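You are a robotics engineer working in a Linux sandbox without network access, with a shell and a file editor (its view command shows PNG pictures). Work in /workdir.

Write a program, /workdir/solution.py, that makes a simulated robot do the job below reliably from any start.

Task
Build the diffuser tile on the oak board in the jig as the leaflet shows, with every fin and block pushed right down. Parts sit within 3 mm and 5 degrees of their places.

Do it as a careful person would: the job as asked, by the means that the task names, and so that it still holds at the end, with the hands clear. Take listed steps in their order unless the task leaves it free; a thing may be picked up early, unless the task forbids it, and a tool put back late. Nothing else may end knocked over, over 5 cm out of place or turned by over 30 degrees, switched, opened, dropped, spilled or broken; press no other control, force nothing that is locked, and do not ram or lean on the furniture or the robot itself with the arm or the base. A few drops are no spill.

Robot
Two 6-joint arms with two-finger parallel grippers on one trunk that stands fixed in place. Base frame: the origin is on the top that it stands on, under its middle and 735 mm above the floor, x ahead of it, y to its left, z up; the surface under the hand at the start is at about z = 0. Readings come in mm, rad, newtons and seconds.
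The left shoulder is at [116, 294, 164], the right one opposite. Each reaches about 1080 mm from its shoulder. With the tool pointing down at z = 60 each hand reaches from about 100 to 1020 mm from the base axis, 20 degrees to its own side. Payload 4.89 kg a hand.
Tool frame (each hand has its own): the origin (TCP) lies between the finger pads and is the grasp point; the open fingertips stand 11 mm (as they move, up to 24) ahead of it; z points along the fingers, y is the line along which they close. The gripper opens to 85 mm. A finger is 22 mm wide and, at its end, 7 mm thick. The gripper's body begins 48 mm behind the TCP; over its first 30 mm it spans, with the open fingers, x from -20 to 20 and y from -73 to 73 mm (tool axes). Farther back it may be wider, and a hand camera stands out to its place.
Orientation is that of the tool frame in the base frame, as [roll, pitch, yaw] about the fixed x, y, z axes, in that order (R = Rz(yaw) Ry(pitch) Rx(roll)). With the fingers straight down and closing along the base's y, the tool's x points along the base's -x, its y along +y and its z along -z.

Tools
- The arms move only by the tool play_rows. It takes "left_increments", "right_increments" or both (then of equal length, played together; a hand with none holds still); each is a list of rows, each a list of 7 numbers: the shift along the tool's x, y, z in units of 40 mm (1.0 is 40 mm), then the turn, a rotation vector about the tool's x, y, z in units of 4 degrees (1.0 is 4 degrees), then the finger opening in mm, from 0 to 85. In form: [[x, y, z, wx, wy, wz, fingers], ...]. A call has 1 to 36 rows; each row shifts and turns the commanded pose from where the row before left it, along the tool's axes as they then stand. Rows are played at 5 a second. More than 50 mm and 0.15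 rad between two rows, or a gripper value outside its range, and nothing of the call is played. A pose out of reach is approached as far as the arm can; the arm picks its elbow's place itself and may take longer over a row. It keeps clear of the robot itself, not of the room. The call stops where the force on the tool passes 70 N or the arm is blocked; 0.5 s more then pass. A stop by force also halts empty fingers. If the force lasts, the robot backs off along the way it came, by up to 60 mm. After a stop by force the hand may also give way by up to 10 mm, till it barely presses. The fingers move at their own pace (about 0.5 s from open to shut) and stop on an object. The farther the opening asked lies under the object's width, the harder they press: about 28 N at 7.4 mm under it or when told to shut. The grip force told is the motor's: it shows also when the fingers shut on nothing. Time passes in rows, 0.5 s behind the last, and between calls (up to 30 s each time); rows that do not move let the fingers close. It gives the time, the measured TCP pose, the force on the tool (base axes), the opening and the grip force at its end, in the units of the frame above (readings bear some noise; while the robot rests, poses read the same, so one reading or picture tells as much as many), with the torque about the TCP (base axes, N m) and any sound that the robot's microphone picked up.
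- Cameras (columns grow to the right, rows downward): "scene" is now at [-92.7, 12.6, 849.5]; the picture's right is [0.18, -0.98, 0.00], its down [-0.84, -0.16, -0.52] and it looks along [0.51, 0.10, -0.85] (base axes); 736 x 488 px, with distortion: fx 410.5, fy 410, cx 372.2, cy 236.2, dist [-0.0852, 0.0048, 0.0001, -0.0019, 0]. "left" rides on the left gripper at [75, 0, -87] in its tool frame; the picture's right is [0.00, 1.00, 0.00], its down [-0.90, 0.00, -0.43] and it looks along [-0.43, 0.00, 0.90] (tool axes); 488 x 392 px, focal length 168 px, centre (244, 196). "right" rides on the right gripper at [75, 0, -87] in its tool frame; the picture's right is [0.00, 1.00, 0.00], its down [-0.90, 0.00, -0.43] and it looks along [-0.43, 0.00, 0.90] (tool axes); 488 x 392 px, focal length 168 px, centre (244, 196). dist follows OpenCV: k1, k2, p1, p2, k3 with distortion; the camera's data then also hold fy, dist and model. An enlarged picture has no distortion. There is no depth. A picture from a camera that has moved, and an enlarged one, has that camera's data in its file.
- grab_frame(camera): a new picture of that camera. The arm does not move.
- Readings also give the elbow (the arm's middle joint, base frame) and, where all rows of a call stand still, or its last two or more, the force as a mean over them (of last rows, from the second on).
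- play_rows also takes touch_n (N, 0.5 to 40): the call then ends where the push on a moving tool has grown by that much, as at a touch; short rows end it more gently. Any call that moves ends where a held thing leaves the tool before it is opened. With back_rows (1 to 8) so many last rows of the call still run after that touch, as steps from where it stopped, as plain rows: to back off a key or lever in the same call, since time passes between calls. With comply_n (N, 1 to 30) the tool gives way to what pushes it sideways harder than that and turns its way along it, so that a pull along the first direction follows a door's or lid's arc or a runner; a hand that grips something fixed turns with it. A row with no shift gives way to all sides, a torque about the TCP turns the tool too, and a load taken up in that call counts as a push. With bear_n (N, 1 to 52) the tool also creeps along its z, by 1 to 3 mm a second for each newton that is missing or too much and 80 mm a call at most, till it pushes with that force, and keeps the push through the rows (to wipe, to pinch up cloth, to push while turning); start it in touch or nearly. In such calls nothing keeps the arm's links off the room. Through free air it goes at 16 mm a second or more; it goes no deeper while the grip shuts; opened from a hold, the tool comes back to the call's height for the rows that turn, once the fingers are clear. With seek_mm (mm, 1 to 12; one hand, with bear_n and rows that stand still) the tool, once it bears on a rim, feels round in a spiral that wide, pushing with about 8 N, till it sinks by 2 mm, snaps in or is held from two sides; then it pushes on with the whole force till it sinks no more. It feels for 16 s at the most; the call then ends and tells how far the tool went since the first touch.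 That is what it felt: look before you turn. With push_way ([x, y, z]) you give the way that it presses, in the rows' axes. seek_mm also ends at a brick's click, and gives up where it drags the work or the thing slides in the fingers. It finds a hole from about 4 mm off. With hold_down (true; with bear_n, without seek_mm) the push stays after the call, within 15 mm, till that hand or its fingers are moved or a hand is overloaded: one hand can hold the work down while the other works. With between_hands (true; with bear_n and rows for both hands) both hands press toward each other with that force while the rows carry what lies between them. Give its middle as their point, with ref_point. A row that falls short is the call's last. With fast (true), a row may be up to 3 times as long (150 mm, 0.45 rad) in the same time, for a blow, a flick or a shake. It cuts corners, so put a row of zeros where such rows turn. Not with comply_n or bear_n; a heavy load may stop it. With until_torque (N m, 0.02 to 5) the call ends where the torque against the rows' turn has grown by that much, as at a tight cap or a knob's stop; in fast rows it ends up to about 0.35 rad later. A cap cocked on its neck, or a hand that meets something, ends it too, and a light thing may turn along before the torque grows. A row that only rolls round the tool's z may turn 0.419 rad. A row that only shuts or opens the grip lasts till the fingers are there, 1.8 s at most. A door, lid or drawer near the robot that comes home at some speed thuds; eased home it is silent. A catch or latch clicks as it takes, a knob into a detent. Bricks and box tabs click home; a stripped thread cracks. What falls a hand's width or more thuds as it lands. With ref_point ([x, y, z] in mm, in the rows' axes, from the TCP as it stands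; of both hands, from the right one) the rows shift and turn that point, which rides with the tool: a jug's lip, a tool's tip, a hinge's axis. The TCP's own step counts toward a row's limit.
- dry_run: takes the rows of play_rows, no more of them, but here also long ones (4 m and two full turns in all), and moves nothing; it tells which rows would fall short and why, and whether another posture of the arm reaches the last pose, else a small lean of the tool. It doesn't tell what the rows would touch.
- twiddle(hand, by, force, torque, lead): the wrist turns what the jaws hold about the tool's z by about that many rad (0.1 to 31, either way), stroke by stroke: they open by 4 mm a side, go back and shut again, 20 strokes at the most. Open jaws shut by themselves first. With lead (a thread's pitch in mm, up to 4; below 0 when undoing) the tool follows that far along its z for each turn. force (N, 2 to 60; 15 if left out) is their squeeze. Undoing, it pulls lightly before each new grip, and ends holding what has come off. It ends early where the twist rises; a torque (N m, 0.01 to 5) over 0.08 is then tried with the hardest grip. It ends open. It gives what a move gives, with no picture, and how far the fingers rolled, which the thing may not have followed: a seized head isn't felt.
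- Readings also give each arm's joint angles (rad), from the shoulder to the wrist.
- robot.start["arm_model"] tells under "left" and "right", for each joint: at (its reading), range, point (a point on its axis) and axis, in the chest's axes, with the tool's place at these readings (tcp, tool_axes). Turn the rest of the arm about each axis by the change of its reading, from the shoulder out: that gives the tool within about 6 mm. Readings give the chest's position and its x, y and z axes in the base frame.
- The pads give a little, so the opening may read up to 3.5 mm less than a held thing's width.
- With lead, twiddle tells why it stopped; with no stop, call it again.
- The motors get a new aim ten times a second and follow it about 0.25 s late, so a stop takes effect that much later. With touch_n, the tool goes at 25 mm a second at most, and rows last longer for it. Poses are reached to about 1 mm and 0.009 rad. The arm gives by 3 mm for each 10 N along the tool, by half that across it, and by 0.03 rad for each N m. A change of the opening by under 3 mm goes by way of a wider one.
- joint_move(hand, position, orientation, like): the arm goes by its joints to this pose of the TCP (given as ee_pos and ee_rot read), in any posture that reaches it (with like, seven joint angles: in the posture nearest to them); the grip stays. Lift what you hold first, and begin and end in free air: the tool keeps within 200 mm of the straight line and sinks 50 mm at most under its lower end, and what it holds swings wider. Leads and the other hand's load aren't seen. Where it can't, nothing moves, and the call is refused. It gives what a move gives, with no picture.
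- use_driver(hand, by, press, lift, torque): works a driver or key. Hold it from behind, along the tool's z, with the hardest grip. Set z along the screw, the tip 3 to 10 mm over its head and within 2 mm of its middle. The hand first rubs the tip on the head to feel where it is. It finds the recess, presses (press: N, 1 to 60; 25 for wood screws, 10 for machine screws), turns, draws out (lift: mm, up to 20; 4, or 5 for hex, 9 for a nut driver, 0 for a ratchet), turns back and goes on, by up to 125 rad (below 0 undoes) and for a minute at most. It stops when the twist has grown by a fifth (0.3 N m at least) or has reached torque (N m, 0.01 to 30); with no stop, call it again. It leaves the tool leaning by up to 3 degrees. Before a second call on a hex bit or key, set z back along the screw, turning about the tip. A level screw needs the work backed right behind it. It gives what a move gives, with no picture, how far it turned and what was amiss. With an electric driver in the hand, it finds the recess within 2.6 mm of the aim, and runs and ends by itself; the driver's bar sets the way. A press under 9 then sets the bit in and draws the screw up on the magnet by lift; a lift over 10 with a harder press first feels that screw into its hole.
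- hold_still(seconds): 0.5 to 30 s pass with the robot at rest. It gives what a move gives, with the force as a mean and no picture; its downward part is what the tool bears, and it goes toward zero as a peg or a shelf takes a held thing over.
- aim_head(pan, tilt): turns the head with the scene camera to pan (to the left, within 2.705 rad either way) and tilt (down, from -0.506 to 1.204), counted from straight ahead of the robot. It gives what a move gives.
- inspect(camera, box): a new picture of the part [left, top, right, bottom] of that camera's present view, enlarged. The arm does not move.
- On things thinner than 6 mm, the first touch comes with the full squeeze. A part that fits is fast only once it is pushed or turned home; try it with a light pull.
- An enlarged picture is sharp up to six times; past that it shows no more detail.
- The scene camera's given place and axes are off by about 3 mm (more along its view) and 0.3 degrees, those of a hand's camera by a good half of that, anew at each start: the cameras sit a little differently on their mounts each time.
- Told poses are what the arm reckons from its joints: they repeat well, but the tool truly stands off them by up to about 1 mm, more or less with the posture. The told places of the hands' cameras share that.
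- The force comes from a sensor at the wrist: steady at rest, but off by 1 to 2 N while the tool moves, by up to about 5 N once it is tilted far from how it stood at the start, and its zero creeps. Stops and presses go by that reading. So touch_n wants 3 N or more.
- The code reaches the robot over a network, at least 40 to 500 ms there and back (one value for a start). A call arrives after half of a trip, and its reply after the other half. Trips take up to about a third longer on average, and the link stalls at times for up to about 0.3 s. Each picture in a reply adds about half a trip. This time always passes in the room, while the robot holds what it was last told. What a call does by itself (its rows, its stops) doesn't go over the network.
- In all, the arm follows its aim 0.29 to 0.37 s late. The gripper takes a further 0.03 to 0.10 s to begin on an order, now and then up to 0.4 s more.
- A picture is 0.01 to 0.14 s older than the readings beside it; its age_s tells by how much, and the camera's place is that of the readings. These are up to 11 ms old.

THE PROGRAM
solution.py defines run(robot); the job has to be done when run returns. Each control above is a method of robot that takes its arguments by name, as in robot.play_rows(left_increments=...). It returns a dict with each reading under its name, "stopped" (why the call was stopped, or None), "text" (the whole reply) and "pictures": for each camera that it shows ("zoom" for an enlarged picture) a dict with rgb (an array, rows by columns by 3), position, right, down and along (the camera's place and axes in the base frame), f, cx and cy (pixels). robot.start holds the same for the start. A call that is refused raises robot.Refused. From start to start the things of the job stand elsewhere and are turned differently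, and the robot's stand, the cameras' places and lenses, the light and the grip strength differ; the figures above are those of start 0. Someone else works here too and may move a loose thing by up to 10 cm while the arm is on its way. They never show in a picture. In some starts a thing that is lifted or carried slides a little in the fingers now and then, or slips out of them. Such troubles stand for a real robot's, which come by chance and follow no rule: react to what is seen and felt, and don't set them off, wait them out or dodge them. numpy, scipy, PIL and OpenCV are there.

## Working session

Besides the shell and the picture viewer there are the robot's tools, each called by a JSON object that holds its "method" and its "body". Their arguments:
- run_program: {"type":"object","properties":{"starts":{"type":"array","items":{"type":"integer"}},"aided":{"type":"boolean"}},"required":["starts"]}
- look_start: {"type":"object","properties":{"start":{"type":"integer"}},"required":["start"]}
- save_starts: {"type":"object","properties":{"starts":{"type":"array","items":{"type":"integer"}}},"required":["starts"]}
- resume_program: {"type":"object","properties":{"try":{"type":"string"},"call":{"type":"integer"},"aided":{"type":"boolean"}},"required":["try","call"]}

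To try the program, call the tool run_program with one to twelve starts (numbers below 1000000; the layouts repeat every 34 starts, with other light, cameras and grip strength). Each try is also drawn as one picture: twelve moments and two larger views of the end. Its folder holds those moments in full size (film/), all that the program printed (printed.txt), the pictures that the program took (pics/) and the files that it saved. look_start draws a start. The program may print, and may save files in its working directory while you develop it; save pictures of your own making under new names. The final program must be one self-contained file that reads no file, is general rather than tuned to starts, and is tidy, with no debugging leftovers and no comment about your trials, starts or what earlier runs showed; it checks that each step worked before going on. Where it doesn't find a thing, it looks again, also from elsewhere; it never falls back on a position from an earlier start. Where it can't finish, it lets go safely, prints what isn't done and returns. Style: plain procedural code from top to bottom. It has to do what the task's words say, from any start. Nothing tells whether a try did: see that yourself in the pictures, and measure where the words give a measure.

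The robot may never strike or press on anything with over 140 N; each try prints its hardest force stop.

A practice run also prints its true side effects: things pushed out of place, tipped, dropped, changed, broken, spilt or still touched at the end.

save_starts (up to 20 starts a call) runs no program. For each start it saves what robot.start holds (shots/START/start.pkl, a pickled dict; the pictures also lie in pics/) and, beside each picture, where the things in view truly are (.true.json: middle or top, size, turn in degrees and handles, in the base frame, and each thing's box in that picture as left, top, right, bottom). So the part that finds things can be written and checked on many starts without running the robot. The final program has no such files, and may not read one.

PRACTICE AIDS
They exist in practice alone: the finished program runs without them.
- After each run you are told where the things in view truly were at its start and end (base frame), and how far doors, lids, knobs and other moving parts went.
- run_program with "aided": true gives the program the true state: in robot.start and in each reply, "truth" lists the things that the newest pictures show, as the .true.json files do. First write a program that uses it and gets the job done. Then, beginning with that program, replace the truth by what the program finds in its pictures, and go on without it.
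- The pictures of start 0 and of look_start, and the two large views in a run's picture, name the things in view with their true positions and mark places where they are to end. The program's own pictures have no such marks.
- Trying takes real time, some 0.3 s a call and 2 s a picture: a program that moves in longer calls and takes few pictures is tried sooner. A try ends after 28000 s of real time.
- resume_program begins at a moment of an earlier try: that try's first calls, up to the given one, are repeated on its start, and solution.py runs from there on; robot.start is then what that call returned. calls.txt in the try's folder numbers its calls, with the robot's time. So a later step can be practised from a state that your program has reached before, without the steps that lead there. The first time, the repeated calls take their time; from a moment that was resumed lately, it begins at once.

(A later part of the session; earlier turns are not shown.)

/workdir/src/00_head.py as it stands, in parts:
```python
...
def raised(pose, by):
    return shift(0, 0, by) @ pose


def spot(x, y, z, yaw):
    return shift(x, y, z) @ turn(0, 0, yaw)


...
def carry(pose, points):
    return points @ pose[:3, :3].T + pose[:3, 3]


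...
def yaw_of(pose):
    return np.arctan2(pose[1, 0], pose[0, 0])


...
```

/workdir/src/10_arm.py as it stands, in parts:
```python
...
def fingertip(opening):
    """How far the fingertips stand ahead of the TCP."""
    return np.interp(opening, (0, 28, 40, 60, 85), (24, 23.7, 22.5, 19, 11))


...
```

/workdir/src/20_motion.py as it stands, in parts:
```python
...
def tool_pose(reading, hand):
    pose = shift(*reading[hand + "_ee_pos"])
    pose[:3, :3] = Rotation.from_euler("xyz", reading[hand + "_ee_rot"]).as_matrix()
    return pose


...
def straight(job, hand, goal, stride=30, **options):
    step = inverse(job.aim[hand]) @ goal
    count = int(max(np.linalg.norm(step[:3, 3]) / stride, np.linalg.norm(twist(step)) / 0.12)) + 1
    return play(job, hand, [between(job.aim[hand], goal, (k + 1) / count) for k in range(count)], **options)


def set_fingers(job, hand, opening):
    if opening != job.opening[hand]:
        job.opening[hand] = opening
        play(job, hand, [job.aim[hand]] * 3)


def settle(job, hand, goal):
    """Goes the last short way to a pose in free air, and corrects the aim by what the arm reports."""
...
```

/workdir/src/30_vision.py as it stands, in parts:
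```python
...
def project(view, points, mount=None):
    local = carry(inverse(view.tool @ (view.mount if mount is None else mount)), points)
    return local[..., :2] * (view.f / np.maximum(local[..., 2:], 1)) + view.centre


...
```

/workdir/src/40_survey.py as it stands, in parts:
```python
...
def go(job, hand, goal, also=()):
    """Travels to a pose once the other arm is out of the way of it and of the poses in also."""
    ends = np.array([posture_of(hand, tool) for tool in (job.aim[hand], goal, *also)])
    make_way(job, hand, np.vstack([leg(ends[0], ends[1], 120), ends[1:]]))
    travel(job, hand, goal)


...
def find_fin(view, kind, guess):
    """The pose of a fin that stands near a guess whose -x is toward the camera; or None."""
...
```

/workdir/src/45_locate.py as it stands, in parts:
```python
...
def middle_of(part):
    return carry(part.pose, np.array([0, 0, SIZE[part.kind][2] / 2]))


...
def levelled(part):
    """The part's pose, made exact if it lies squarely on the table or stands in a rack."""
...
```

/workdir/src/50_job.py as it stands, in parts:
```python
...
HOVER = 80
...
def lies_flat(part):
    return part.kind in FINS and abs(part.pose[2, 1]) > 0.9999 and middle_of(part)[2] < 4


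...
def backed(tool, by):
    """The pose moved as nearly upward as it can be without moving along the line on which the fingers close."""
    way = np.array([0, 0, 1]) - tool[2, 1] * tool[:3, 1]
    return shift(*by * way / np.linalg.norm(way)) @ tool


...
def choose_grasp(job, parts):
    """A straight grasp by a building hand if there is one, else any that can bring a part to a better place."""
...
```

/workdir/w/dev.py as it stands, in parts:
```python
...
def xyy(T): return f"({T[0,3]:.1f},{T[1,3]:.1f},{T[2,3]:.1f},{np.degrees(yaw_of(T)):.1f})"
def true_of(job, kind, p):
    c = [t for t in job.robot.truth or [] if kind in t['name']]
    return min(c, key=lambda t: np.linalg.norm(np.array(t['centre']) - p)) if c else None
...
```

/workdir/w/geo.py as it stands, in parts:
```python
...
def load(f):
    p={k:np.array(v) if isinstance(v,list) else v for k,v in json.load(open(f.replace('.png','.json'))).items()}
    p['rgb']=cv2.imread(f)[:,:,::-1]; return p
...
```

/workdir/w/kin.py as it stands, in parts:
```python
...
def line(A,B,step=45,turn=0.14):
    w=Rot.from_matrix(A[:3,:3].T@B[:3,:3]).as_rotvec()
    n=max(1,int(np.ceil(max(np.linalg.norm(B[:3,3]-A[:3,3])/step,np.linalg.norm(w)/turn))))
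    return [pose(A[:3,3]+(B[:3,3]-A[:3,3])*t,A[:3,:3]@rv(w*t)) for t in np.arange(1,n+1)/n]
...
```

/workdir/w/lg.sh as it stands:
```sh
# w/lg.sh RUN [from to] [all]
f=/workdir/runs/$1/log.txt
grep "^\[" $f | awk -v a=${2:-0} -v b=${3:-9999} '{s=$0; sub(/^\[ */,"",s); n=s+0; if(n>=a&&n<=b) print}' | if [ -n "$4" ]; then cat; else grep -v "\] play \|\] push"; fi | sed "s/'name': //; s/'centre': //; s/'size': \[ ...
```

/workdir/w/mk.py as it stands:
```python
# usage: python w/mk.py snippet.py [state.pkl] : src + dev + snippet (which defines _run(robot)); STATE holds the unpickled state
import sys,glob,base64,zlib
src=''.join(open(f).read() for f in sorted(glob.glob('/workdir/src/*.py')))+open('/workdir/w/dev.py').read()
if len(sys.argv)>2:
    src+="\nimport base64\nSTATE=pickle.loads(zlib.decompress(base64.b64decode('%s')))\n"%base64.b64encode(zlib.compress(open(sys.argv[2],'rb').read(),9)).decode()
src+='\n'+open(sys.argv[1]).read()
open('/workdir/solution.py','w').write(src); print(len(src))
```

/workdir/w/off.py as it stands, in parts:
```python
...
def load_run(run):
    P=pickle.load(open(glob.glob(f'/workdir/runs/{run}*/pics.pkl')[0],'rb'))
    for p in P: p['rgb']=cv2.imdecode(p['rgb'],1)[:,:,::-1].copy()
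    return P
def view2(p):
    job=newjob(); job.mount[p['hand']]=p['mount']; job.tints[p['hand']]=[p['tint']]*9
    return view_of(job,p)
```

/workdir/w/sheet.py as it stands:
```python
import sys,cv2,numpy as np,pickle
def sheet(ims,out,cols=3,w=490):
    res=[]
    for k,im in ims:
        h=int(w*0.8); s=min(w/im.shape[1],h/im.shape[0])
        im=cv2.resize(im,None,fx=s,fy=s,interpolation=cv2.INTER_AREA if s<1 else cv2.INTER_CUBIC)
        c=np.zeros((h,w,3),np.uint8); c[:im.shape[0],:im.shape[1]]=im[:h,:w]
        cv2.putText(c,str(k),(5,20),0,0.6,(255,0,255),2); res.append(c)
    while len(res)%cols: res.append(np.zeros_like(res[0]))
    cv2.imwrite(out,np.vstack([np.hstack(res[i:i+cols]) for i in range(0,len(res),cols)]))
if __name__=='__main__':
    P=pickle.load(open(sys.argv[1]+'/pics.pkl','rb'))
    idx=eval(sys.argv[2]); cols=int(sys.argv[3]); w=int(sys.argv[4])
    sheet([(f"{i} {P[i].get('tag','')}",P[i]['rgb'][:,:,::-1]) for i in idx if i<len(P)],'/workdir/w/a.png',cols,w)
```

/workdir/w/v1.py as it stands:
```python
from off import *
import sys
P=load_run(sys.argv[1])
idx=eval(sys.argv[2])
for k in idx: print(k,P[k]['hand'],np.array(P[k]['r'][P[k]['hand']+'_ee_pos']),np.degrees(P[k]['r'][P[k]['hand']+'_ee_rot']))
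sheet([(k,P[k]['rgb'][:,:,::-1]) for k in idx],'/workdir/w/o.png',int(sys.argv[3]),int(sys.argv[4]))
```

```bash
cd /workdir; W=190 sh w/lg.sh 018_start146 75 480 | grep -v look_for; W=330 sh w/lg.sh 018_start146 75 620 | grep look_for | head -5
```

```text
[ 75  238.2] press_home birch fin 1 done
[ 79  243.8] look_closely #20 l b(247.3,-224.3,6.0,-18.4) err[ 0.3 -0.3  0. ] -0
[ 83  254.7] grasp l birch [167.   6.  46.] (247.3,-224.3,55.9,161.6) tilt 0 open 28.0 gap 8 w 6.0 
[ 92  273.7] press_home birch fin 2 done
[ 97  281.2] look_closely #21 l b(233.9,-257.6,6.0,-18.5) err[-2.1  0.4  0. ] -0
[101  292.3] grasp l birch [167.   6.  46.] (233.9,-257.6,55.9,161.5) tilt 0 open 28.0 gap 8 w 6.0 
[114  317.5] SETBACK in press_home the birch fin 3 is not right down [('left', '(469.8,-198.5,130.0,-179.9)', 0.0)]
[124  341.3] fit_part #24 birch score 0.46 mid [ 472.4 -199.1   38.2] yaw 0 tilt 2 TRUE ([473.0, -199.0, 38.0], 0.0, 2)
[129  361.5] SETBACK in play the birch part slipped out of the fingers [('left', '(471.0,-198.4,141.4,179.9)', 0.0)]
[137  382.2] fit_part #27 birch score 0.46 mid [ 472.6 -199.3   38.7] yaw 180 tilt 2 TRUE ([473.0, -199.0, 38.0], 0.0, 2)
[142  401.9] grasp l birch [167.   6.  46.] (471.6,-199.5,65.7,179.8) tilt 2 open 28.0 gap 18 w 6.0 RELAY
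[148  416.8] set_down l (409.0,-356.0,49.9,-128.4)
[150  418.4] look_closely #28 l b(409.0,-355.2,0.0,51.6) err[ 0.  -0.2  0. ] -0
[155  431.1] grasp l birch [167.   6.  46.] (409.0,-355.2,49.9,-128.4) tilt 0 open 28.0 gap 10 w 6.0 
[158  437.6] INJECT down 0.59 at [469.3, -198.9, 105.7] w 0.0
[158  437.6] SETBACK in play the birch part slipped out of the fingers [('left', '(469.3,-198.9,105.7,-179.9)', 0.0)]
[168  461.0] fit_part #31 birch score 0.51 mid [ 461.8 -238.3   20.8] yaw -13 tilt 85 TRUE ([462.0, -238.0, 21.0], -13.0, 90)
[175  486.0] SETBACK in grasp the fingers did not close on the birch part [('left', '(508.0,-247.4,43.1,167.0)', 0.0)]
[184  504.2] fit_part #34 birch score 0.63 mid [ 455.  -261.    20.6] yaw 162 tilt 81 TRUE ([455.0, -261.0, 21.0], -18.0, 90)
[188  526.6] drag birch to [ 423.2 -292.8   20.6] TRUE {'birch fin', [427.0, -291.0, 15.0], 'yaw': -17.0, 'tilt': 105, [0.0, 31.0]}
[197  542.6] fit_part #37 birch score 0.79 mid [ 426.6 -291.7   14.3] yaw 163 tilt 99 TRUE ([427.0, -291.0, 15.0], -17.0, 105)
[204  570.4] INJECT lift 0.20 at [382.3, -281.0, 41.4] w 0.0
[204  570.4] SETBACK in play the birch part slipped out of the fingers [('left', '(382.3,-281.0,41.4,163.0)', 0.0)]
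[214  590.0] fit_part #40 birch score 0.79 mid [ 429.6 -303.7    7.3] yaw 174 tilt 95 TRUE ([430.0, -304.0, 7.0], -6.0, 98)
[224  626.1] grasp r birch [167.  46.   6.] (477.7,-311.8,27.6,173.9) tilt 5 open 56.0 gap 1 w 45.6 RELAY
[229  639.2] set_down r (510.4,-362.8,25.4,-151.1)
[238  656.8] fit_part #43 birch score 0.87 mid [ 468.  -386.1    3.8] yaw -152 tilt 91 TRUE ([468.0, -386.0, 3.0], 28.0, 90)
[247  690.1] grasp r birch [167.  46.   6.] (426.8,-408.4,22.5,-151.7) tilt 0 open 68.0 gap 8 w 46.0 RELAY
[255  717.0] hand_over from right true-held [-0.2  0.3 -0.7] tilt 45 z[338.0, 374.0]
[263  745.1] set_down l (409.0,-356.0,49.9,165.7)
[265  746.8] look_closely #44 l b(408.7,-356.3,0.0,-14.2) err[-0.3 -0.3 -0. ] -0
[269  757.9] grasp l birch [167.   6.  46.] (408.7,-356.3,49.9,165.8) tilt 0 open 28.0 gap 9 w 6.0 
[278  776.1] press_home birch fin 3 done
[282  783.6] look_closely #45 l b(224.7,-292.4,6.0,-18.5) err[-0.3 -0.4 -0. ] -0
[286  794.7] grasp l birch [167.   6.  46.] (224.7,-292.4,55.9,161.5) tilt 0 open 28.0 gap 11 w 6.0 
[288  799.0] INJECT travel 0.60 at [399.8, -267.2, 145.9] w 0.0
[288  799.0] SETBACK in play the birch part slipped out of the fingers [('left', '(399.8,-267.2,145.9,174.7)', 0.0)]
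[297  817.9] fit_part #48 birch score 0.58 mid [ 364.4 -257.4   21.5] yaw 166 tilt 91 TRUE ([365.0, -257.0, 21.0], -14.0, 90)
[304  843.3] grasp l birch [167.  46.   6.] (409.5,-268.4,41.3,165.8) tilt 1 open 68.0 gap 8 w 46.0 RELAY
[309  858.5] set_down l (360.8,-370.8,25.4,-104.1)
[315  865.5] fit_part #51 birch score 0.92 mid [ 349.5 -416.3    3.5] yaw -104 tilt 91 TRUE ([350.0, -416.0, 3.0], 76.0, 90)
[321  886.9] SETBACK in grasp the fingers did not close on the birch part [('left', '(361.4,-370.7,22.7,-104.4)', 0.0)]
[331  909.0] fit_part #54 birch score 0.73 mid [ 305.  -464.4    2.7] yaw -106 tilt 84 TRUE ([306.0, -464.0, 3.0], 75.0, 90)
[341  950.1] SETBACK in grasp the fingers did not close on the birch part [('right', '(320.4,-419.5,26.7,74.4)', 0.0)]
[350  974.3] fit_part #57 birch score 0.90 mid [ 287.2 -461.7    3.4] yaw 82 tilt 95 TRUE ([287.0, -462.0, 3.0], 82.0, 90)
[356  998.7] SETBACK in grasp the fingers did not close on the birch part [('left', '(292.0,-415.9,25.6,82.1)', 0.0)]
[366 1018.6] fit_part #60 birch score 0.92 mid [ 311.9 -467.5    3.7] yaw -101 tilt 91 TRUE ([313.0, -467.0, 3.0], 79.0, 90)
[366 1018.6] drag birch to [ 311.9 -467.5    3. ] TRUE {'birch fin', [313.0, -467.0, 3.0], 'yaw': 79.0, 'tilt': 90, [0.0, 6.0]}
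[372 1032.6] fit_part #63 birch score 0.93 mid [ 312.4 -467.5    3.3] yaw -101 tilt 90 TRUE ([313.0, -467.0, 3.0], 79.0, 90)
[372 1032.6] drag birch to [ 312.4 -467.5    3. ] TRUE {'birch fin', [313.0, -467.0, 3.0], 'yaw': 79.0, 'tilt': 90, [0.0, 6.0]}
[379 1047.4] fit_part #66 birch score 0.92 mid [ 312.1 -467.7    3.5] yaw -101 tilt 90 TRUE ([313.0, -467.0, 3.0], 79.0, 90)
[379 1047.4] drag birch to [ 312.1 -467.7    3. ] TRUE {'birch fin', [313.0, -467.0, 3.0], 'yaw': 79.0, 'tilt': 90, [0.0, 6.0]}
[387 1064.7] fit_part #69 birch score 0.92 mid [ 312.1 -467.8    2.8] yaw -101 tilt 90 TRUE ([313.0, -467.0, 3.0], 79.0, 90)
[408 1116.7] fit_part #76 birch score 0.32 mid [-191.4 -280.5    6.8] yaw -89 tilt 95 TRUE ([313.0, -467.0, 3.0], 79.0, 90)
[408 1116.7] drag birch to [-191.4 -280.5    6.8] TRUE {'birch fin', [313.0, -467.0, 3.0], 'yaw': 79.0, 'tilt': 90, [0.0, 6.0]}
[415 1135.8] fit_part #79 birch score 0.30 mid [-192.4 -333.2    3. ] yaw -90 tilt 95 TRUE ([313.0, -467.0, 3.0], 79.0, 90)
[422 1157.0] fit_part #82 birch score 0.48 mid [-170.7 -330.6   22.4] yaw 90 tilt 176 TRUE ([313.0, -467.0, 3.0], 79.0, 90)
[422 1157.0] drag birch to [-170.7 -330.6   22.4] TRUE {'birch fin', [313.0, -467.0, 3.0], 'yaw': 79.0, 'tilt': 90, [0.0, 6.0]}
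[428 1173.2] fit_part #85 birch score 0.43 mid [-171.1 -391.    14.8] yaw 90 tilt 176 TRUE ([313.0, -467.0, 3.0], 79.0, 90)
[428 1173.2] drag birch to [-171.1 -391.    14.8] TRUE {'birch fin', [313.0, -467.0, 3.0], 'yaw': 79.0, 'tilt': 90, [0.0, 6.0]}
[434 1189.6] fit_part #88 birch score 0.44 mid [-170.8 -388.6   17.6] yaw -90 tilt 175 TRUE ([313.0, -467.0, 3.0], 79.0, 90)
[474 1345.5] fit_part #96 birch score 0.33 mid [-192.3    0.3    2.4] yaw -90 tilt 97 TRUE ([470.0, -104.0, 35.0], 0.0, 0)
[390 1077.3] look_for #70 birch b(334.7,-472.1,3.0,-100.7) err[-0.9 -0.8  0. ] 0 TRUE [([313.0, -467.0, 3.0], 79.0, 90), ([470.0, -198.0, 35.0], 180.0, 0), ([470.0, -151.0, 35.0], 0.0, 0), ([470.0, -104.0, 35.0], 0.0, 0)]
[393 1083.5] look_for #71 birch b(334.7,-472.1,3.0,-100.7) err[-0.9 -0.8  0. ] 0 TRUE [([313.0, -467.0, 3.0], 79.0, 90), ([470.0, -198.0, 35.0], 180.0, 0), ([470.0, -151.0, 35.0], 0.0, 0), ([470.0, -104.0, 35.0], 0.0, 0)]
[396 1089.4] look_for #72 birch b(334.7,-472.1,3.0,-100.7) err[-0.9 -0.8  0. ] 0 TRUE [([313.0, -467.0, 3.0], 79.0, 90), ([470.0, -198.0, 35.0], 180.0, 0), ([470.0, -151.0, 35.0], 0.0, 0), ([470.0, -104.0, 35.0], 0.0, 0)]
[401 1104.6] look_for #73 birch b(334.7,-472.1,3.0,-100.7) err[-0.9 -0.8  0. ] 0 | b(-189.0,-206.3,0.0,0.0) err[-502.   260.7   20. ] -79 TRUE [([313.0, -467.0, 3.0], 79.0, 90), ([470.0, -198.0, 35.0], 180.0, 0), ([470.0, -151.0, 35.0], 0.0, 0), ([470.0, -104.0, 35.0], 0.0, 0)]
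[440 1223.5] look_for #89 birch b(334.7,-472.1,3.0,-100.7) err[-0.9 -0.8  0. ] 0 | b(-169.0,-388.4,40.5,-90.0) err[-483.8   78.4   14.6] 11 TRUE [([313.0, -467.0, 3.0], 79.0, 90), ([470.0, -198.0, 35.0], 180.0, 0), ([470.0, -151.0, 35.0], 0.0, 0), ([470.0, -104.0, 35.0], 0.0, 0)]
```

```bash
cd /workdir; W=170 sh w/lg.sh 018_start146 101 130 all;  W=170 sh w/lg.sh 018_start146 169 176 all; python w/v1.py 018_start146 21,22,29,31,49,50,52,54,73,74 5 360 >/dev/null; grep -E "^ *(31[6-9]|32[0-3]) " runs/018_start146/calls.txt
```

```text
[101  292.3] play l (233.9,-257.6,135.9,161.5)  true-held [-2.3  0.3 -0.6] tilt 0 z[86.0, 132.0]
[101  292.3] grasp l birch [167.   6.  46.] (233.9,-257.6,55.9,161.5) tilt 0 open 28.0 gap 8 w 6.0 
[102  295.1] play l (469.8,-198.5,149.9,180.0)  true-held [-2.  -0.2  0.4] tilt 0 z[100.0, 146.0]
[103  296.4] play l (469.8,-198.5,149.9,180.0)  true-held [-2.1  0.3 -0.3] tilt 0 z[100.0, 146.0]
[104  298.3] play l (469.8,-198.5,83.9,180.0)  true-held [-1.8  0.1 -0.6] tilt 0 z[33.0, 80.0]
[105  301.0] play l (470.1,-198.1,59.9,-179.9)  true-held [-2.7 -0.3 -0.4] tilt 2 z[12.0, 64.0]
[105  301.0] push left 4.6 f [-1.3  0.9  7.2]
[109  309.5] push tips 3.1 at 12
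[111  312.7] push tips 3.1 at 25
[113  315.9] push tips 3.1 at 38
[114  317.5] SETBACK in press_home the birch fin 3 is not right down [('left', '(469.8,-198.5,130.0,-179.9)', 0.0)]
[124  341.3] fit_part #24 birch score 0.46 mid [ 472.4 -199.1   38.2] yaw 0 tilt 2 TRUE ([473.0, -199.0, 38.0], 0.0, 2)
[129  361.5] SETBACK in play the birch part slipped out of the fingers [('left', '(471.0,-198.4,141.4,179.9)', 0.0)]
[175  486.0] SETBACK in grasp the fingers did not close on the birch part [('left', '(508.0,-247.4,43.1,167.0)', 0.0)]
316 874.2 s play_rows
317 875.5 s play_rows
318 879.1 s play_rows
319 883.4 s play_rows
320 884.7 s play_rows
321 886.9 s play_rows
322 889.4 s play_rows
323 892.4 s play_rows
```

View /workdir/w/o.png

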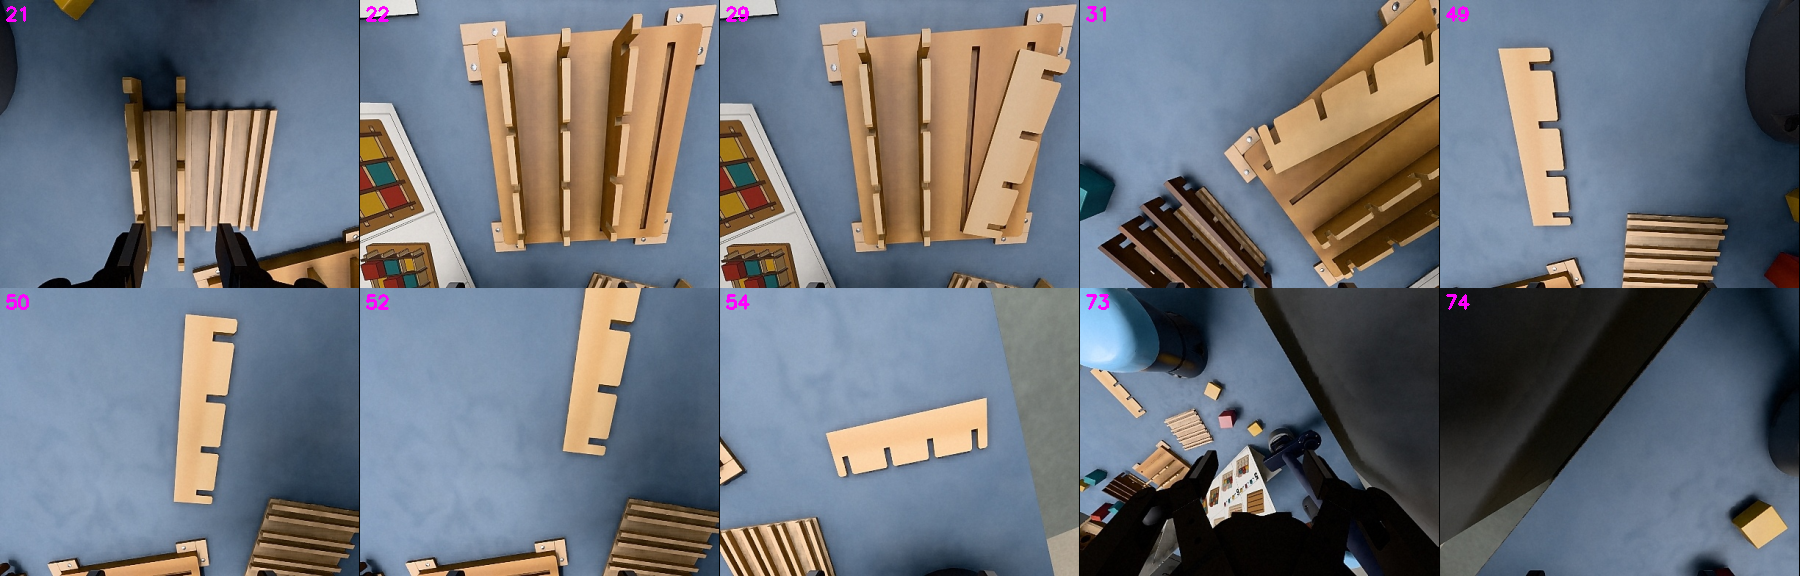

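```bash
cd /workdir; W=175 sh w/lg.sh 018_start137 90 240 | grep -v "look_closely\|press_home"; echo; W=175 sh w/lg.sh 018_start143 640 800 | grep -v "look_for"; W=250 sh w/lg.sh 018_start143 640 900 | grep "look_for" | head -3
```

```text
[100  231.6] grasp l birch [167.   6.  46.] (822.4,75.2,55.9,176.1) tilt 0 open 28.0 gap 6 w 6.0 
[102  235.0] INJECT travel 0.45 at [660.2, 86.3, 144.2] w 0.0
[102  235.0] SETBACK in play the birch part slipped out of the fingers [('left', '(660.2,86.3,144.2,178.6)', 0.0)]
[111  248.6] fit_part #24 birch score 0.42 mid [727.9  85.8  37.2] yaw -5 tilt 11 TRUE ([728.0, 85.0, 36.0], 175.0, 11)
[117  268.2] INJECT lift 0.58 at [730.2, 97.5, 102.5] w 0.0
[117  268.2] SETBACK in play the birch part slipped out of the fingers [('left', '(730.2,97.5,102.5,175.1)', 0.0)]
[126  279.9] fit_part #27 birch score 0.38 mid [731.   81.3  37.4] yaw 176 tilt 5 TRUE ([731.0, 81.0, 36.0], 176.0, 5)
[131  297.2] SETBACK in play the birch part slipped out of the fingers [('left', '(733.4,83.9,145.0,-4.3)', 0.0)]
[139  308.8] fit_part #30 birch score 0.54 mid [736.8  98.5  29.4] yaw 176 tilt 60 TRUE ([737.0, 98.0, 30.0], 176.0, 60)
[146  329.8] SETBACK in grasp the fingers did not close on the birch part [('left', '(737.7,85.8,52.0,-4.1)', 0.0)]
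[155  345.2] fit_part #33 birch score 0.54 mid [737.6 101.1  29.2] yaw -5 tilt 61 TRUE ([737.0, 101.0, 30.0], 175.0, 60)
[163  369.7] SETBACK in grasp the fingers did not close on the birch part [('left', '(737.5,88.1,53.4,174.9)', 0.0)]
[172  383.1] fit_part #36 birch score 0.63 mid [738.3  84.3  20.4] yaw 180 tilt 93 TRUE ([738.0, 84.0, 20.0], 180.0, 90)
[178  404.6] grasp l birch [167.  46.   6.] (691.6,84.9,31.4,-0.1) tilt 3 open 68.0 gap 9 w 46.1 RELAY
[184  418.5] set_down l (563.5,242.6,25.4,65.5)
[190  427.8] fit_part #39 birch score 0.92 mid [585.  284.7   3.2] yaw -115 tilt 91 TRUE ([585.0, 285.0, 3.0], -115.0, 90)
[197  449.9] grasp l birch [167.  46.   6.] (565.1,242.0,22.4,64.9) tilt 0 open 68.0 gap 8 w 46.1 RELAY
[206  471.4] hand_over from left true-held [0.9 0.1 0.6] tilt 45 z[336.0, 374.0]
[208  482.1] SETBACK in play the birch part slipped out of the fingers [('right', '(433.7,316.4,128.0,151.2)', 0.0)]
[219  501.8] fit_part #42 birch score 0.58 mid [443.8 292.4  24.1] yaw -30 tilt 1 TRUE ([444.0, 292.0, 23.0], -30.0, 0)
[226  522.8] grasp l birch [167.   6.  46.] (442.4,293.1,49.9,150.3) tilt 0 open 28.0 gap 25 w 6.0 

[647 1492.0] fit_part #110 teal score 0.04 mid [ -8.4 418.3  21.7] yaw 142 tilt 82 TRUE ([91.0, -8.0, 23.0], -91.0, 0)
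[654 1509.5] fit_part #113 teal score 0.00 mid [ 88.1 375.9  20. ] yaw 50 tilt 90 TRUE ([91.0, -8.0, 23.0], -91.0, 0)
[660 1521.8] fit_part #116 teal score 0.04 mid [ 52.3 352.7  34.6] yaw -168 tilt 66 TRUE ([91.0, -8.0, 23.0], -91.0, 0)
[688 1591.2] fit_part #124 teal score 0.07 mid [  78.5 -131.7   26.9] yaw 43 tilt 97 TRUE ([91.0, -8.0, 23.0], -91.0, 0)
[694 1603.4] fit_part #127 teal score 0.06 mid [  70.3 -131.1   24. ] yaw 31 tilt 177 TRUE ([91.0, -8.0, 23.0], -91.0, 0)
[700 1614.9] fit_part #130 teal score 0.08 mid [  67.7 -128.5   25.1] yaw 127 tilt 87 TRUE ([91.0, -8.0, 23.0], -91.0, 0)
[721 1699.9] look_closely #136 l NOT SEEN teal(102.8,317.4,0.0,-14.5){'medium teal block', [91.0, -8.0, 23.0], 'yaw': -91.0, 'tilt': 0, [0.0, 46.0]}
[729 1718.4] fit_part #139 teal score 0.12 mid [225.1 490.5  29.1] yaw -9 tilt 121 TRUE ([482.0, 76.0, 41.0], 0.0, 180)
[736 1739.3] fit_part #142 teal score 0.03 mid [113.5 398.2  24.2] yaw 41 tilt 73 TRUE ([91.0, -8.0, 23.0], -91.0, 0)
[744 1759.7] fit_part #145 teal score 0.04 mid [ 41.1 356.9  29.1] yaw 34 tilt 51 TRUE ([91.0, -8.0, 23.0], -91.0, 0)
[772 1846.6] fit_part #153 teal score 0.07 mid [ -5.1 413.7  28.3] yaw 100 tilt 40 TRUE ([91.0, -8.0, 23.0], -91.0, 0)
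[780 1864.4] fit_part #156 teal score 0.33 mid [-127.1  303.5   25.4] yaw 89 tilt 164 TRUE ([91.0, -8.0, 23.0], -91.0, 0)
[786 1877.4] fit_part #159 teal score 0.10 mid [-87.1 490.7  28.6] yaw -5 tilt 61 TRUE ([91.0, -8.0, 23.0], -91.0, 0)
[790 1892.3] SETBACK in grasp the fingers did not close on the teal part [('left', '(-124.4,295.3,54.6,-179.5)', 0.0)]
[799 1908.1] fit_part #162 teal score 0.12 mid [-131.6   78.8   19.4] yaw 168 tilt 96 TRUE ([91.0, -8.0, 23.0], -91.0, 0)
[664 1537.3] look_for #117 teal t(91.1,-17.3,0.0,66.1) err[ 0.1 -9.3  0. ] -23 TRUE [([577.0, 28.0, 41.0], -90.0, 0), ([91.0, -8.0, 23.0], -91.0, 0), ([482.0, 76.0, 41.0], 0.0, 180)]
[669 1552.2] look_for #118 teal t(91.1,-17.3,0.0,66.1) err[ 0.1 -9.3  0. ] -23 TRUE [([577.0, 28.0, 41.0], -90.0, 0), ([91.0, -8.0, 23.0], -91.0, 0), ([482.0, 76.0, 41.0], 0.0, 180)]
[674 1564.3] look_for #119 teal t(91.1,-17.3,0.0,66.1) err[ 0.1 -9.3  0. ] -23 TRUE [([577.0, 28.0, 41.0], -90.0, 0), ([91.0, -8.0, 23.0], -91.0, 0), ([482.0, 76.0, 41.0], 0.0, 180)]
```

```bash
cd /workdir; W=420 sh w/lg.sh 018_start143 0 30;  W=200 sh w/lg.sh 018_start143 560 640 | grep -v "look_for"; W=200 sh w/lg.sh 018_start143 800 940 | grep -v "look_for" | head -30
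```

```text
[ 27   63.0] survey board (530.3,74.9,0.0,179.8) leaf ['(806.0,-174.4,0.0,174.6)', '(195.2,-167.2,0.0,-0.3)'] b(747.5,-21.2,6.0,1.9) w(388.2,120.9,6.0,80.7) y(846.8,166.2,0.0,78.8) y(905.4,54.6,0.0,96.7) y(77.8,293.8,0.0,7.0) t(140.5,148.5,0.0,26.3) t(286.8,2.2,0.0,-9.5) t(84.5,-7.5,0.0,5.1) r(775.7,171.1,0.0,70.7) r(215.5,-2.9,0.0,-27.0) r(117.1,66.6,0.0,-1.9)
[565 1283.1] fit_part #83 teal score 0.08 mid [-147.6   95.7   24.8] yaw 2 tilt 75 TRUE ([91.0, -8.0, 23.0], -91.0, 0)
[569 1298.8] SETBACK in grasp the fingers did not close on the teal part [('left', '(-123.7,279.8,57.1,0.3)', 0.0)]
[577 1313.4] fit_part #86 teal score 0.03 mid [-110.6  410.1   35.2] yaw 120 tilt 66 TRUE ([91.0, -8.0, 23.0], -91.0, 0)
[584 1328.3] fit_part #89 teal score 0.17 mid [-133.4   74.6   22.4] yaw -91 tilt 5 TRUE ([91.0, -8.0, 23.0], -91.0, 0)
[592 1344.5] fit_part #92 teal score 0.08 mid [-148.2   95.4   28.1] yaw -91 tilt 76 TRUE ([91.0, -8.0, 23.0], -91.0, 0)
[619 1413.1] fit_part #100 teal score 0.08 mid [153.2 491.2  25.8] yaw 77 tilt 95 TRUE ([91.0, -8.0, 23.0], -91.0, 0)
[625 1425.5] fit_part #103 teal score 0.08 mid [-38.  377.1  31.6] yaw 99 tilt 168 TRUE ([91.0, -8.0, 23.0], -91.0, 0)
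[632 1438.3] fit_part #106 teal score 0.07 mid [165.  499.4  26.3] yaw -83 tilt 100 TRUE ([91.0, -8.0, 23.0], -91.0, 0)
[637 1461.7] look_closely #107 l NOT SEEN teal(92.0,303.7,0.0,62.1){'medium teal block', [91.0, -8.0, 23.0], 'yaw': -91.0, 'tilt': 0, [0.0, 46.0]}
[805 1922.4] fit_part #165 teal score 0.06 mid [-127.7  444.9   33.8] yaw -175 tilt 131 TRUE ([91.0, -8.0, 23.0], -91.0, 0)
[811 1935.2] fit_part #168 teal score 0.11 mid [-84.8 490.2  27.9] yaw -118 tilt 120 TRUE ([91.0, -8.0, 23.0], -91.0, 0)
[833 1997.1] fit_part #176 teal score 0.12 mid [166.1 492.5  30. ] yaw -155 tilt 67 TRUE ([91.0, -8.0, 23.0], -91.0, 0)
[839 2009.0] fit_part #179 teal score 0.12 mid [180.7 496.6  23.5] yaw 97 tilt 70 TRUE ([91.0, -8.0, 23.0], -91.0, 0)
[845 2021.8] fit_part #182 teal score 0.13 mid [245.3 500.4  23.1] yaw -48 tilt 100 TRUE ([482.0, 76.0, 41.0], 0.0, 180)
[848 2035.2] look_closely #183 r NOT SEEN teal(89.9,295.2,0.0,12.6){'medium teal block', [91.0, -8.0, 23.0], 'yaw': -91.0, 'tilt': 0, [0.0, 46.0]}
[855 2047.8] fit_part #186 teal score 0.02 mid [143.1 491.5  33.4] yaw -172 tilt 49 TRUE ([91.0, -8.0, 23.0], -91.0, 0)
[862 2066.1] fit_part #189 teal score 0.02 mid [ 60.2 347.5  34.3] yaw 145 tilt 110 TRUE ([91.0, -8.0, 23.0], -91.0, 0)
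[868 2077.7] fit_part #192 teal score 0.08 mid [ 26.4 363.   28.3] yaw -65 tilt 61 TRUE ([91.0, -8.0, 23.0], -91.0, 0)
[877 2111.6] look_closely #195 l t(90.4,-8.8,0.0,-0.7) err[-0.6 -0.8 -0. ] 0
[881 2122.6] grasp l teal [40. 40. 46.] (96.0,-7.2,52.7,15.3) tilt 15 open 62.0 gap 1 w 40.0 RELAY
[888 2138.9] set_down l (416.7,286.8,52.7,14.8)
[891 2142.0] look_closely #196 l t(413.6,284.9,0.0,108.5) err[-0.4 -1.1  0. ] 4
[895 2151.3] grasp l teal [40. 40. 46.] (413.6,284.9,53.5,18.5) tilt 0 open 62.0 gap 34 w 40.0 
[904 2169.8] press_home teal block of the front row done
[907 2174.7] look_closely #197 l r(118.6,70.5,0.0,89.5) err[-1.4  1.5  0. ] 1
[912 2185.1] grasp l red [40. 40. 64.] (118.6,70.5,71.5,89.5) tilt 0 open 62.0 gap 21 w 40.0 
[916 2193.5] INJECT down 0.12 at [575.6, 121.8, 145.0] w 0.0
[916 2193.5] SETBACK in play the red part slipped out of the fingers [('left', '(575.6,121.8,145.0,90.2)', 0.0)]
[925 2209.1] fit_part #200 red score 0.48 mid [578.7 122.6  49. ] yaw -89 tilt 4 TRUE ([577.0, 123.0, 50.0], 180.0, 0)
[925 2209.1] SETBACK in work_toward the seat is out of reach [('left', '(629.6,33.6,169.5,157.0)', 85.1)]
[926 2215.3] SETBACK in work_toward the seat is out of reach [('left', '(629.6,33.6,169.5,157.0)', 85.1)]
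[927 2216.9] SETBACK in work_toward the seat is out of reach [('left', '(629.6,33.6,169.5,157.0)', 85.1)]
[928 2218.4] SETBACK in work_toward the seat is out of reach [('left', '(629.6,33.6,169.5,157.0)', 85.1)]
[929 2220.0] SETBACK in work_toward the seat is out of reach [('left', '(629.6,33.6,169.5,157.0)', 85.1)]
[930 2221.5] SETBACK in work_toward the seat is out of reach [('left', '(629.6,33.6,169.5,157.0)', 85.1)]
[931 2223.1] SETBACK in work_toward the seat is out of reach [('left', '(629.6,33.6,169.5,157.0)', 85.1)]
[932 2224.6] SETBACK in work_toward the seat is out of reach [('left', '(629.6,33.6,169.5,157.0)', 85.1)]
[933 2226.2] SETBACK in work_toward the seat is out of reach [('left', '(629.6,33.6,169.5,157.0)', 85.1)]
[934 2227.7] SETBACK in work_toward the seat is out of reach [('left', '(629.6,33.6,169.5,157.0)', 85.1)]
```

```bash
cd /workdir; cat > w/fitstate.py <<'E'
# fitstate.py RUN lastpic : state of the job at that fit, with the fit applied -> w/st.pkl
exec(open('/workdir/w/off.py').read())
import zlib
S,F=pickle.load(open(f'/workdir/runs/{sys.argv[1]}/states.pkl','rb'))
if sys.argv[2][0]=='#':
    f=[f for f in F if f['pics'][-1]==int(sys.argv[2][1:])][0]
    job=pickle.loads(f['state']); p=job.parts[f['index']]; p.pose,p.lost=f['pose'],False; p.pose=levelled(p)
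else: job=pickle.loads(S[int(sys.argv[2])])
job.views=pickle.loads(zlib.decompress(S['views']))
pickle.dump(job,open('/workdir/w/st.pkl','wb'))
E
python w/fitstate.py 018_start146 '#51'; cat > w/sn.py <<'E'
INJECT=0
def _run(robot):
    job=STATE; job.robot=robot; job.reading=robot.start
    part=[p for p in job.parts if lies_flat(p)][0]
    def show(tag):
        t=true_of(job,'birch',middle_of(part)); h='left'
        print(tag, np.array(job.reading[h+'_ee_pos']), np.round(np.degrees(job.reading[h+'_ee_rot']),1), 'w',job.reading[h+'_width'],'F',job.reading[h+'_ft_force'], t and (t['centre'],t['yaw'],t['tilt'],t['foot_top_z']))
    plan=choose_grasp(job,[part]); hand,tool=plan.hand,plan.tool; print(hand,xyy(tool),plan.opening)
    job.opening[hand]=plan.opening; go(job,hand,backed(tool,HOVER),[tool]); settle(job,hand,backed(tool,HOVER-12))
    straight(job, hand, backed(tool, 12), 5, touch_n=8); show('above')
    print(straight(job, hand, backed(tool, -12), 1.5, touch_n=4)); show('touch')
    straight(job, hand, backed(job.aim[hand], fingertip(plan.size[1]) - fingertip(plan.opening) + 0.5)); show('backed')
    for w in (56,50,45,41,36,0):
        set_fingers(job,hand,w); show(w)
    straight(job,hand,raised(job.aim[hand],30),8); show('lift')
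E
python w/mk.py w/sn.py w/st.pkl
```

```text
147803
```

{"method": "resume_program", "body": {"try": "018_start146", "call": 315, "aided": true}}

```text
start 146: the program ran to its end; ended at 893 s after 12 calls; force stops 0; side effects: none; picture: runs/019_start146/film.png
truly, at the start (base frame, mm): birch fin middle [225.0, -292.0, 29.0], turned -18.0 degrees; walnut fin middle [635.0, -213.0, 26.0], turned 90.0 degrees; birch fin middle [236.0, -258.0, 29.0], turned -18.0 degrees; walnut fin middle [671.0, -213.0, 26.0], turned 90.0 degrees; birch fin middle [247.0, -224.0, 29.0], turned -18.0 degrees; walnut fin middle [707.0, -213.0, 26.0], turned 90.0 degrees; birch fin middle [259.0, -190.0, 29.0], turned -18.0 degrees; walnut fin middle [743.0, -213.0, 26.0], turned 90.0 degrees; medium teal block middle [845.0, -195.0, 23.0], turned -106.0 degrees; short yellow block middle [67.0, -284.0, 13.0], turned 20.0 degrees; tall red block middle [926.0, -226.0, 32.0], turned 31.0 degrees; short yellow block middle [44.0, -103.0, 13.0], turned -1.0 degrees; tall red block middle [792.0, -86.0, 32.0], turned 53.0 degrees; medium teal block middle [926.0, -136.0, 23.0], turned -22.0 degrees; tall red block middle [87.0, -192.0, 32.0], turned -34.0 degrees; medium teal block middle [725.0, -351.0, 23.0], turned 16.0 degrees
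truly, at the end (base frame, mm): birch fin middle [306.0, -464.0, 3.0], turned 75.0 degrees; walnut fin middle [635.0, -213.0, 26.0], turned 90.0 degrees; birch fin middle [470.0, -198.0, 35.0], turned 180.0 degrees; walnut fin middle [671.0, -213.0, 26.0], turned 90.0 degrees; birch fin middle [470.0, -151.0, 35.0], turned 0.0 degrees; walnut fin middle [707.0, -213.0, 26.0], turned 90.0 degrees; birch fin middle [470.0, -104.0, 35.0], turned 0.0 degrees; walnut fin middle [743.0, -213.0, 26.0], turned 90.0 degrees; medium teal block middle [845.0, -195.0, 23.0], turned -106.0 degrees; short yellow block middle [67.0, -284.0, 13.0], turned 20.0 degrees; tall red block middle [926.0, -226.0, 32.0], turned 31.0 degrees; short yellow block middle [44.0, -103.0, 13.0], turned -1.0 degrees; tall red block middle [792.0, -86.0, 32.0], turned 53.0 degrees; medium teal block middle [926.0, -136.0, 23.0], turned -22.0 degrees; tall red block middle [87.0, -192.0, 32.0], turned -34.0 degrees; medium teal block middle [725.0, -351.0, 23.0], turned 16.0 degrees
left (361.0,-370.7,25.5,-104.1) 68.0
above [ 361.3 -370.7   36.8] [-179.8   -0.1 -104. ] w 68.0 F [0.6, -0.5, 0.8] ([306.0, -464.0, 3.0], 75.0, 90, [0.0, 6.0])
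True
touch [ 361.3 -370.7   17. ] [-179.9   -0.1 -104. ] w 68.0 F [0.5, -0.5, 1.9] ([306.0, -464.0, 3.0], 75.0, 90, [0.0, 6.0])
backed [ 361.3 -370.7   22.5] [-179.8   -0.1 -104. ] w 68.0 F [0.8, -0.5, 0.0] ([306.0, -464.0, 3.0], 75.0, 90, [0.0, 6.0])
56 [ 361.3 -370.7   22.7] [-179.8   -0.1 -104. ] w 55.9 F [0.7, -0.5, -0.1] ([306.0, -464.0, 3.0], 75.0, 90, [0.0, 6.0])
50 [ 361.3 -370.7   22.7] [-179.8   -0.1 -104. ] w 49.9 F [0.6, -0.4, 0.1] ([306.0, -464.0, 3.0], 75.0, 90, [0.0, 6.0])
45 [ 361.3 -370.7   22.7] [-179.8   -0.1 -104. ] w 44.9 F [0.1, -0.7, 0.0] ([306.0, -464.0, 3.0], 75.0, 90, [0.0, 6.0])
41 [ 361.3 -370.8   22.8] [-179.8   -0.1 -104. ] w 40.8 F [0.6, -0.2, 0.6] ([306.0, -464.0, 3.0], 75.0, 90, [0.0, 6.0])
36 [ 361.1 -370.8   23.4] [-179.9   -0.1 -103.9] w 36.0 F [0.2, -0.9, 1.5] ([306.0, -464.0, 3.0], 75.0, 90, [0.0, 6.0])
0 [ 360.7 -371.    24.4] [-180.    -0.1 -103.9] w 0.0 F [-1.8, 0.4, 5.2] ([306.0, -464.0, 3.0], 75.0, 90, [0.0, 6.0])
lift [ 361.  -370.7   52.6] [-179.9   -0.1 -103.9] w 0.0 F [0.0, -0.8, -0.1] ([306.0, -464.0, 3.0], 75.0, 90, [0.0, 6.0])
calls 12 pics 0
```

```bash
cd /workdir; cat > w/t34.py <<'E'
exec(open('/workdir/w/off.py').read())
import os
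C='/workdir/w/fins.pkl'
if not os.path.exists(C):
    D=[]
    for run in sorted(glob.glob('/workdir/runs/01[458]_*')):
        P=load_run(os.path.basename(run)+'/../'+os.path.basename(run))
        for k,p in enumerate(P):
            if not p['window'] or p['window'][0]!=114 or not p['truth']: continue
            T=tool_pose(p['r'],p['hand'])
            c=[t for t in p['truth'] if 'fin' in t['name'] and np.hypot(*(t['centre'][:2]-T[:2,3]))<12 and t['tilt']<2 and t['centre'][2]<31]
            if c: p['rgb']=cv2.imencode('.png',p['rgb'])[1]; D.append((run[-12:],k,p,c[0]))
    pickle.dump(D,open(C,'wb')); sys.exit()
E={'birch':[],'walnut':[]}
for run,k,p,t in pickle.load(open(C,'rb'))[int(sys.argv[1])::2]:
    p['rgb']=cv2.imdecode(p['rgb'],1); T=tool_pose(p['r'],p['hand']); kind=t['name'].split()[0]
    g=spot(T[0,3],T[1,3],6 if t['foot_top_z'][0]>3 else 0,yaw_of(T)+np.pi)
    q=find_fin(view2(p),kind,g)
    if q is None: print(run,k,'NONE'); continue
    d=(q[:2,3]-t['centre'][:2])@q[:2,:2]; a=(np.degrees(yaw_of(q))-t['yaw']+90)%180-90
    E[kind].append([*d,a])
    if np.abs(d).max()>1.6 or abs(a)>1.5: print(run,k,kind,d,round(a,1))
for k,e in E.items(): e=np.array(e); print(k,len(e),np.round(e.mean(0),2).tolist(),np.round(e.std(0),2).tolist())
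E
python w/t34.py 0; (python w/t34.py 0 > /tmp/a & python w/t34.py 1 > /tmp/b; wait); cat /tmp/a /tmp/b
```

```text
014_start101 15 birch [-1.9  0.7] -0.2
014_start101 22 birch [-1.6  0.2] -0.2
/014_start68 20 birch [-2.2  0.1] 0.0
/014_start72 15 birch [-1.7  0.3] -2.0
/014_start72 23 birch [-0.3  0.1] -1.9
/014_start93 21 birch [-1.8  0.1] 0.3
018_start143 19 birch [-2.3 -0.2] 0.1
018_start143 24 birch [-2.5  0.1] 0.1
018_start143 29 birch [-2.2  0.3] 0.0
birch 48 [-0.57, 0.04, -0.06] [0.85, 0.31, 0.49]
walnut 46 [-0.1, -0.15, 0.05] [0.4, 0.51, 0.24]
014_start101 19 birch [-1.9 -0.2] -0.2
/014_start68 18 birch [-2.3  0.6] -0.1
/014_start68 36 walnut [ 0.4 -1.8] 0.2
015_start114 17 birch [-1.6 -0.1] 0.1
018_start137 21 birch [-1.8  0.1] 0.1
018_start143 15 birch [-3.2  0.3] 0.1
018_start143 20 birch [-2.3  0.1] 0.1
018_start143 25 birch [-1.9  0.2] 0.1
018_start146 20 birch [-2.4 -0.2] -0.4
018_start146 28 birch [-1.6 -0.2] -0.3
birch 46 [-0.61, -0.09, -0.01] [0.96, 0.32, 0.34]
walnut 48 [-0.15, -0.02, 0.07] [0.37, 0.55, 0.21]
```

```bash
cd /workdir; cat > w/t35.py <<'E'
exec(open('/workdir/w/off.py').read())
ims=[]
want=[('018_start143',15),('018_start143',24),('018_start146',20),('/014_start68',18),('014_start101',15),('018_start163',15)]
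for run,k,p,t in pickle.load(open('/workdir/w/fins.pkl','rb')):
    if (run,k) not in want: continue
    p['rgb']=cv2.imdecode(p['rgb'],1); T=tool_pose(p['r'],p['hand']); kind=t['name'].split()[0]
    g=spot(T[0,3],T[1,3],6 if t['foot_top_z'][0]>3 else 0,yaw_of(T)+np.pi); v=view2(p)
    q=find_fin(v,kind,g); tr=q.copy(); tr[:2,3]=t['centre'][:2]
    for end in (-1,1):
        c=project(v,carry(q,np.array([end*80,0,46.]))).round().astype(int)
        im=cv2.resize(np.pad(v.rgb,((40,40),(40,40),(0,0)))[c[1]+10:c[1]+70,c[0]+20:c[0]+60,::-1],None,fx=6,fy=6,interpolation=cv2.INTER_CUBIC)
        for pose,col in ((q,(0,0,255)),(tr,(0,255,0))):
            for s in (-1,1):
                u=(project(v,carry(pose,np.array([[end*83.5,s*4,46],[end*83.5,s*9,46]])))-c+(20.5,30.5))*6
                cv2.line(im,tuple(u[0].astype(int)),tuple(u[1].astype(int)),col,1)
        ims.append((f'{run[-3:]} {k}',im))
sheet(ims,'/workdir/w/o.png',6,240)
E
python w/t35.py
```

```text
(no output)
```

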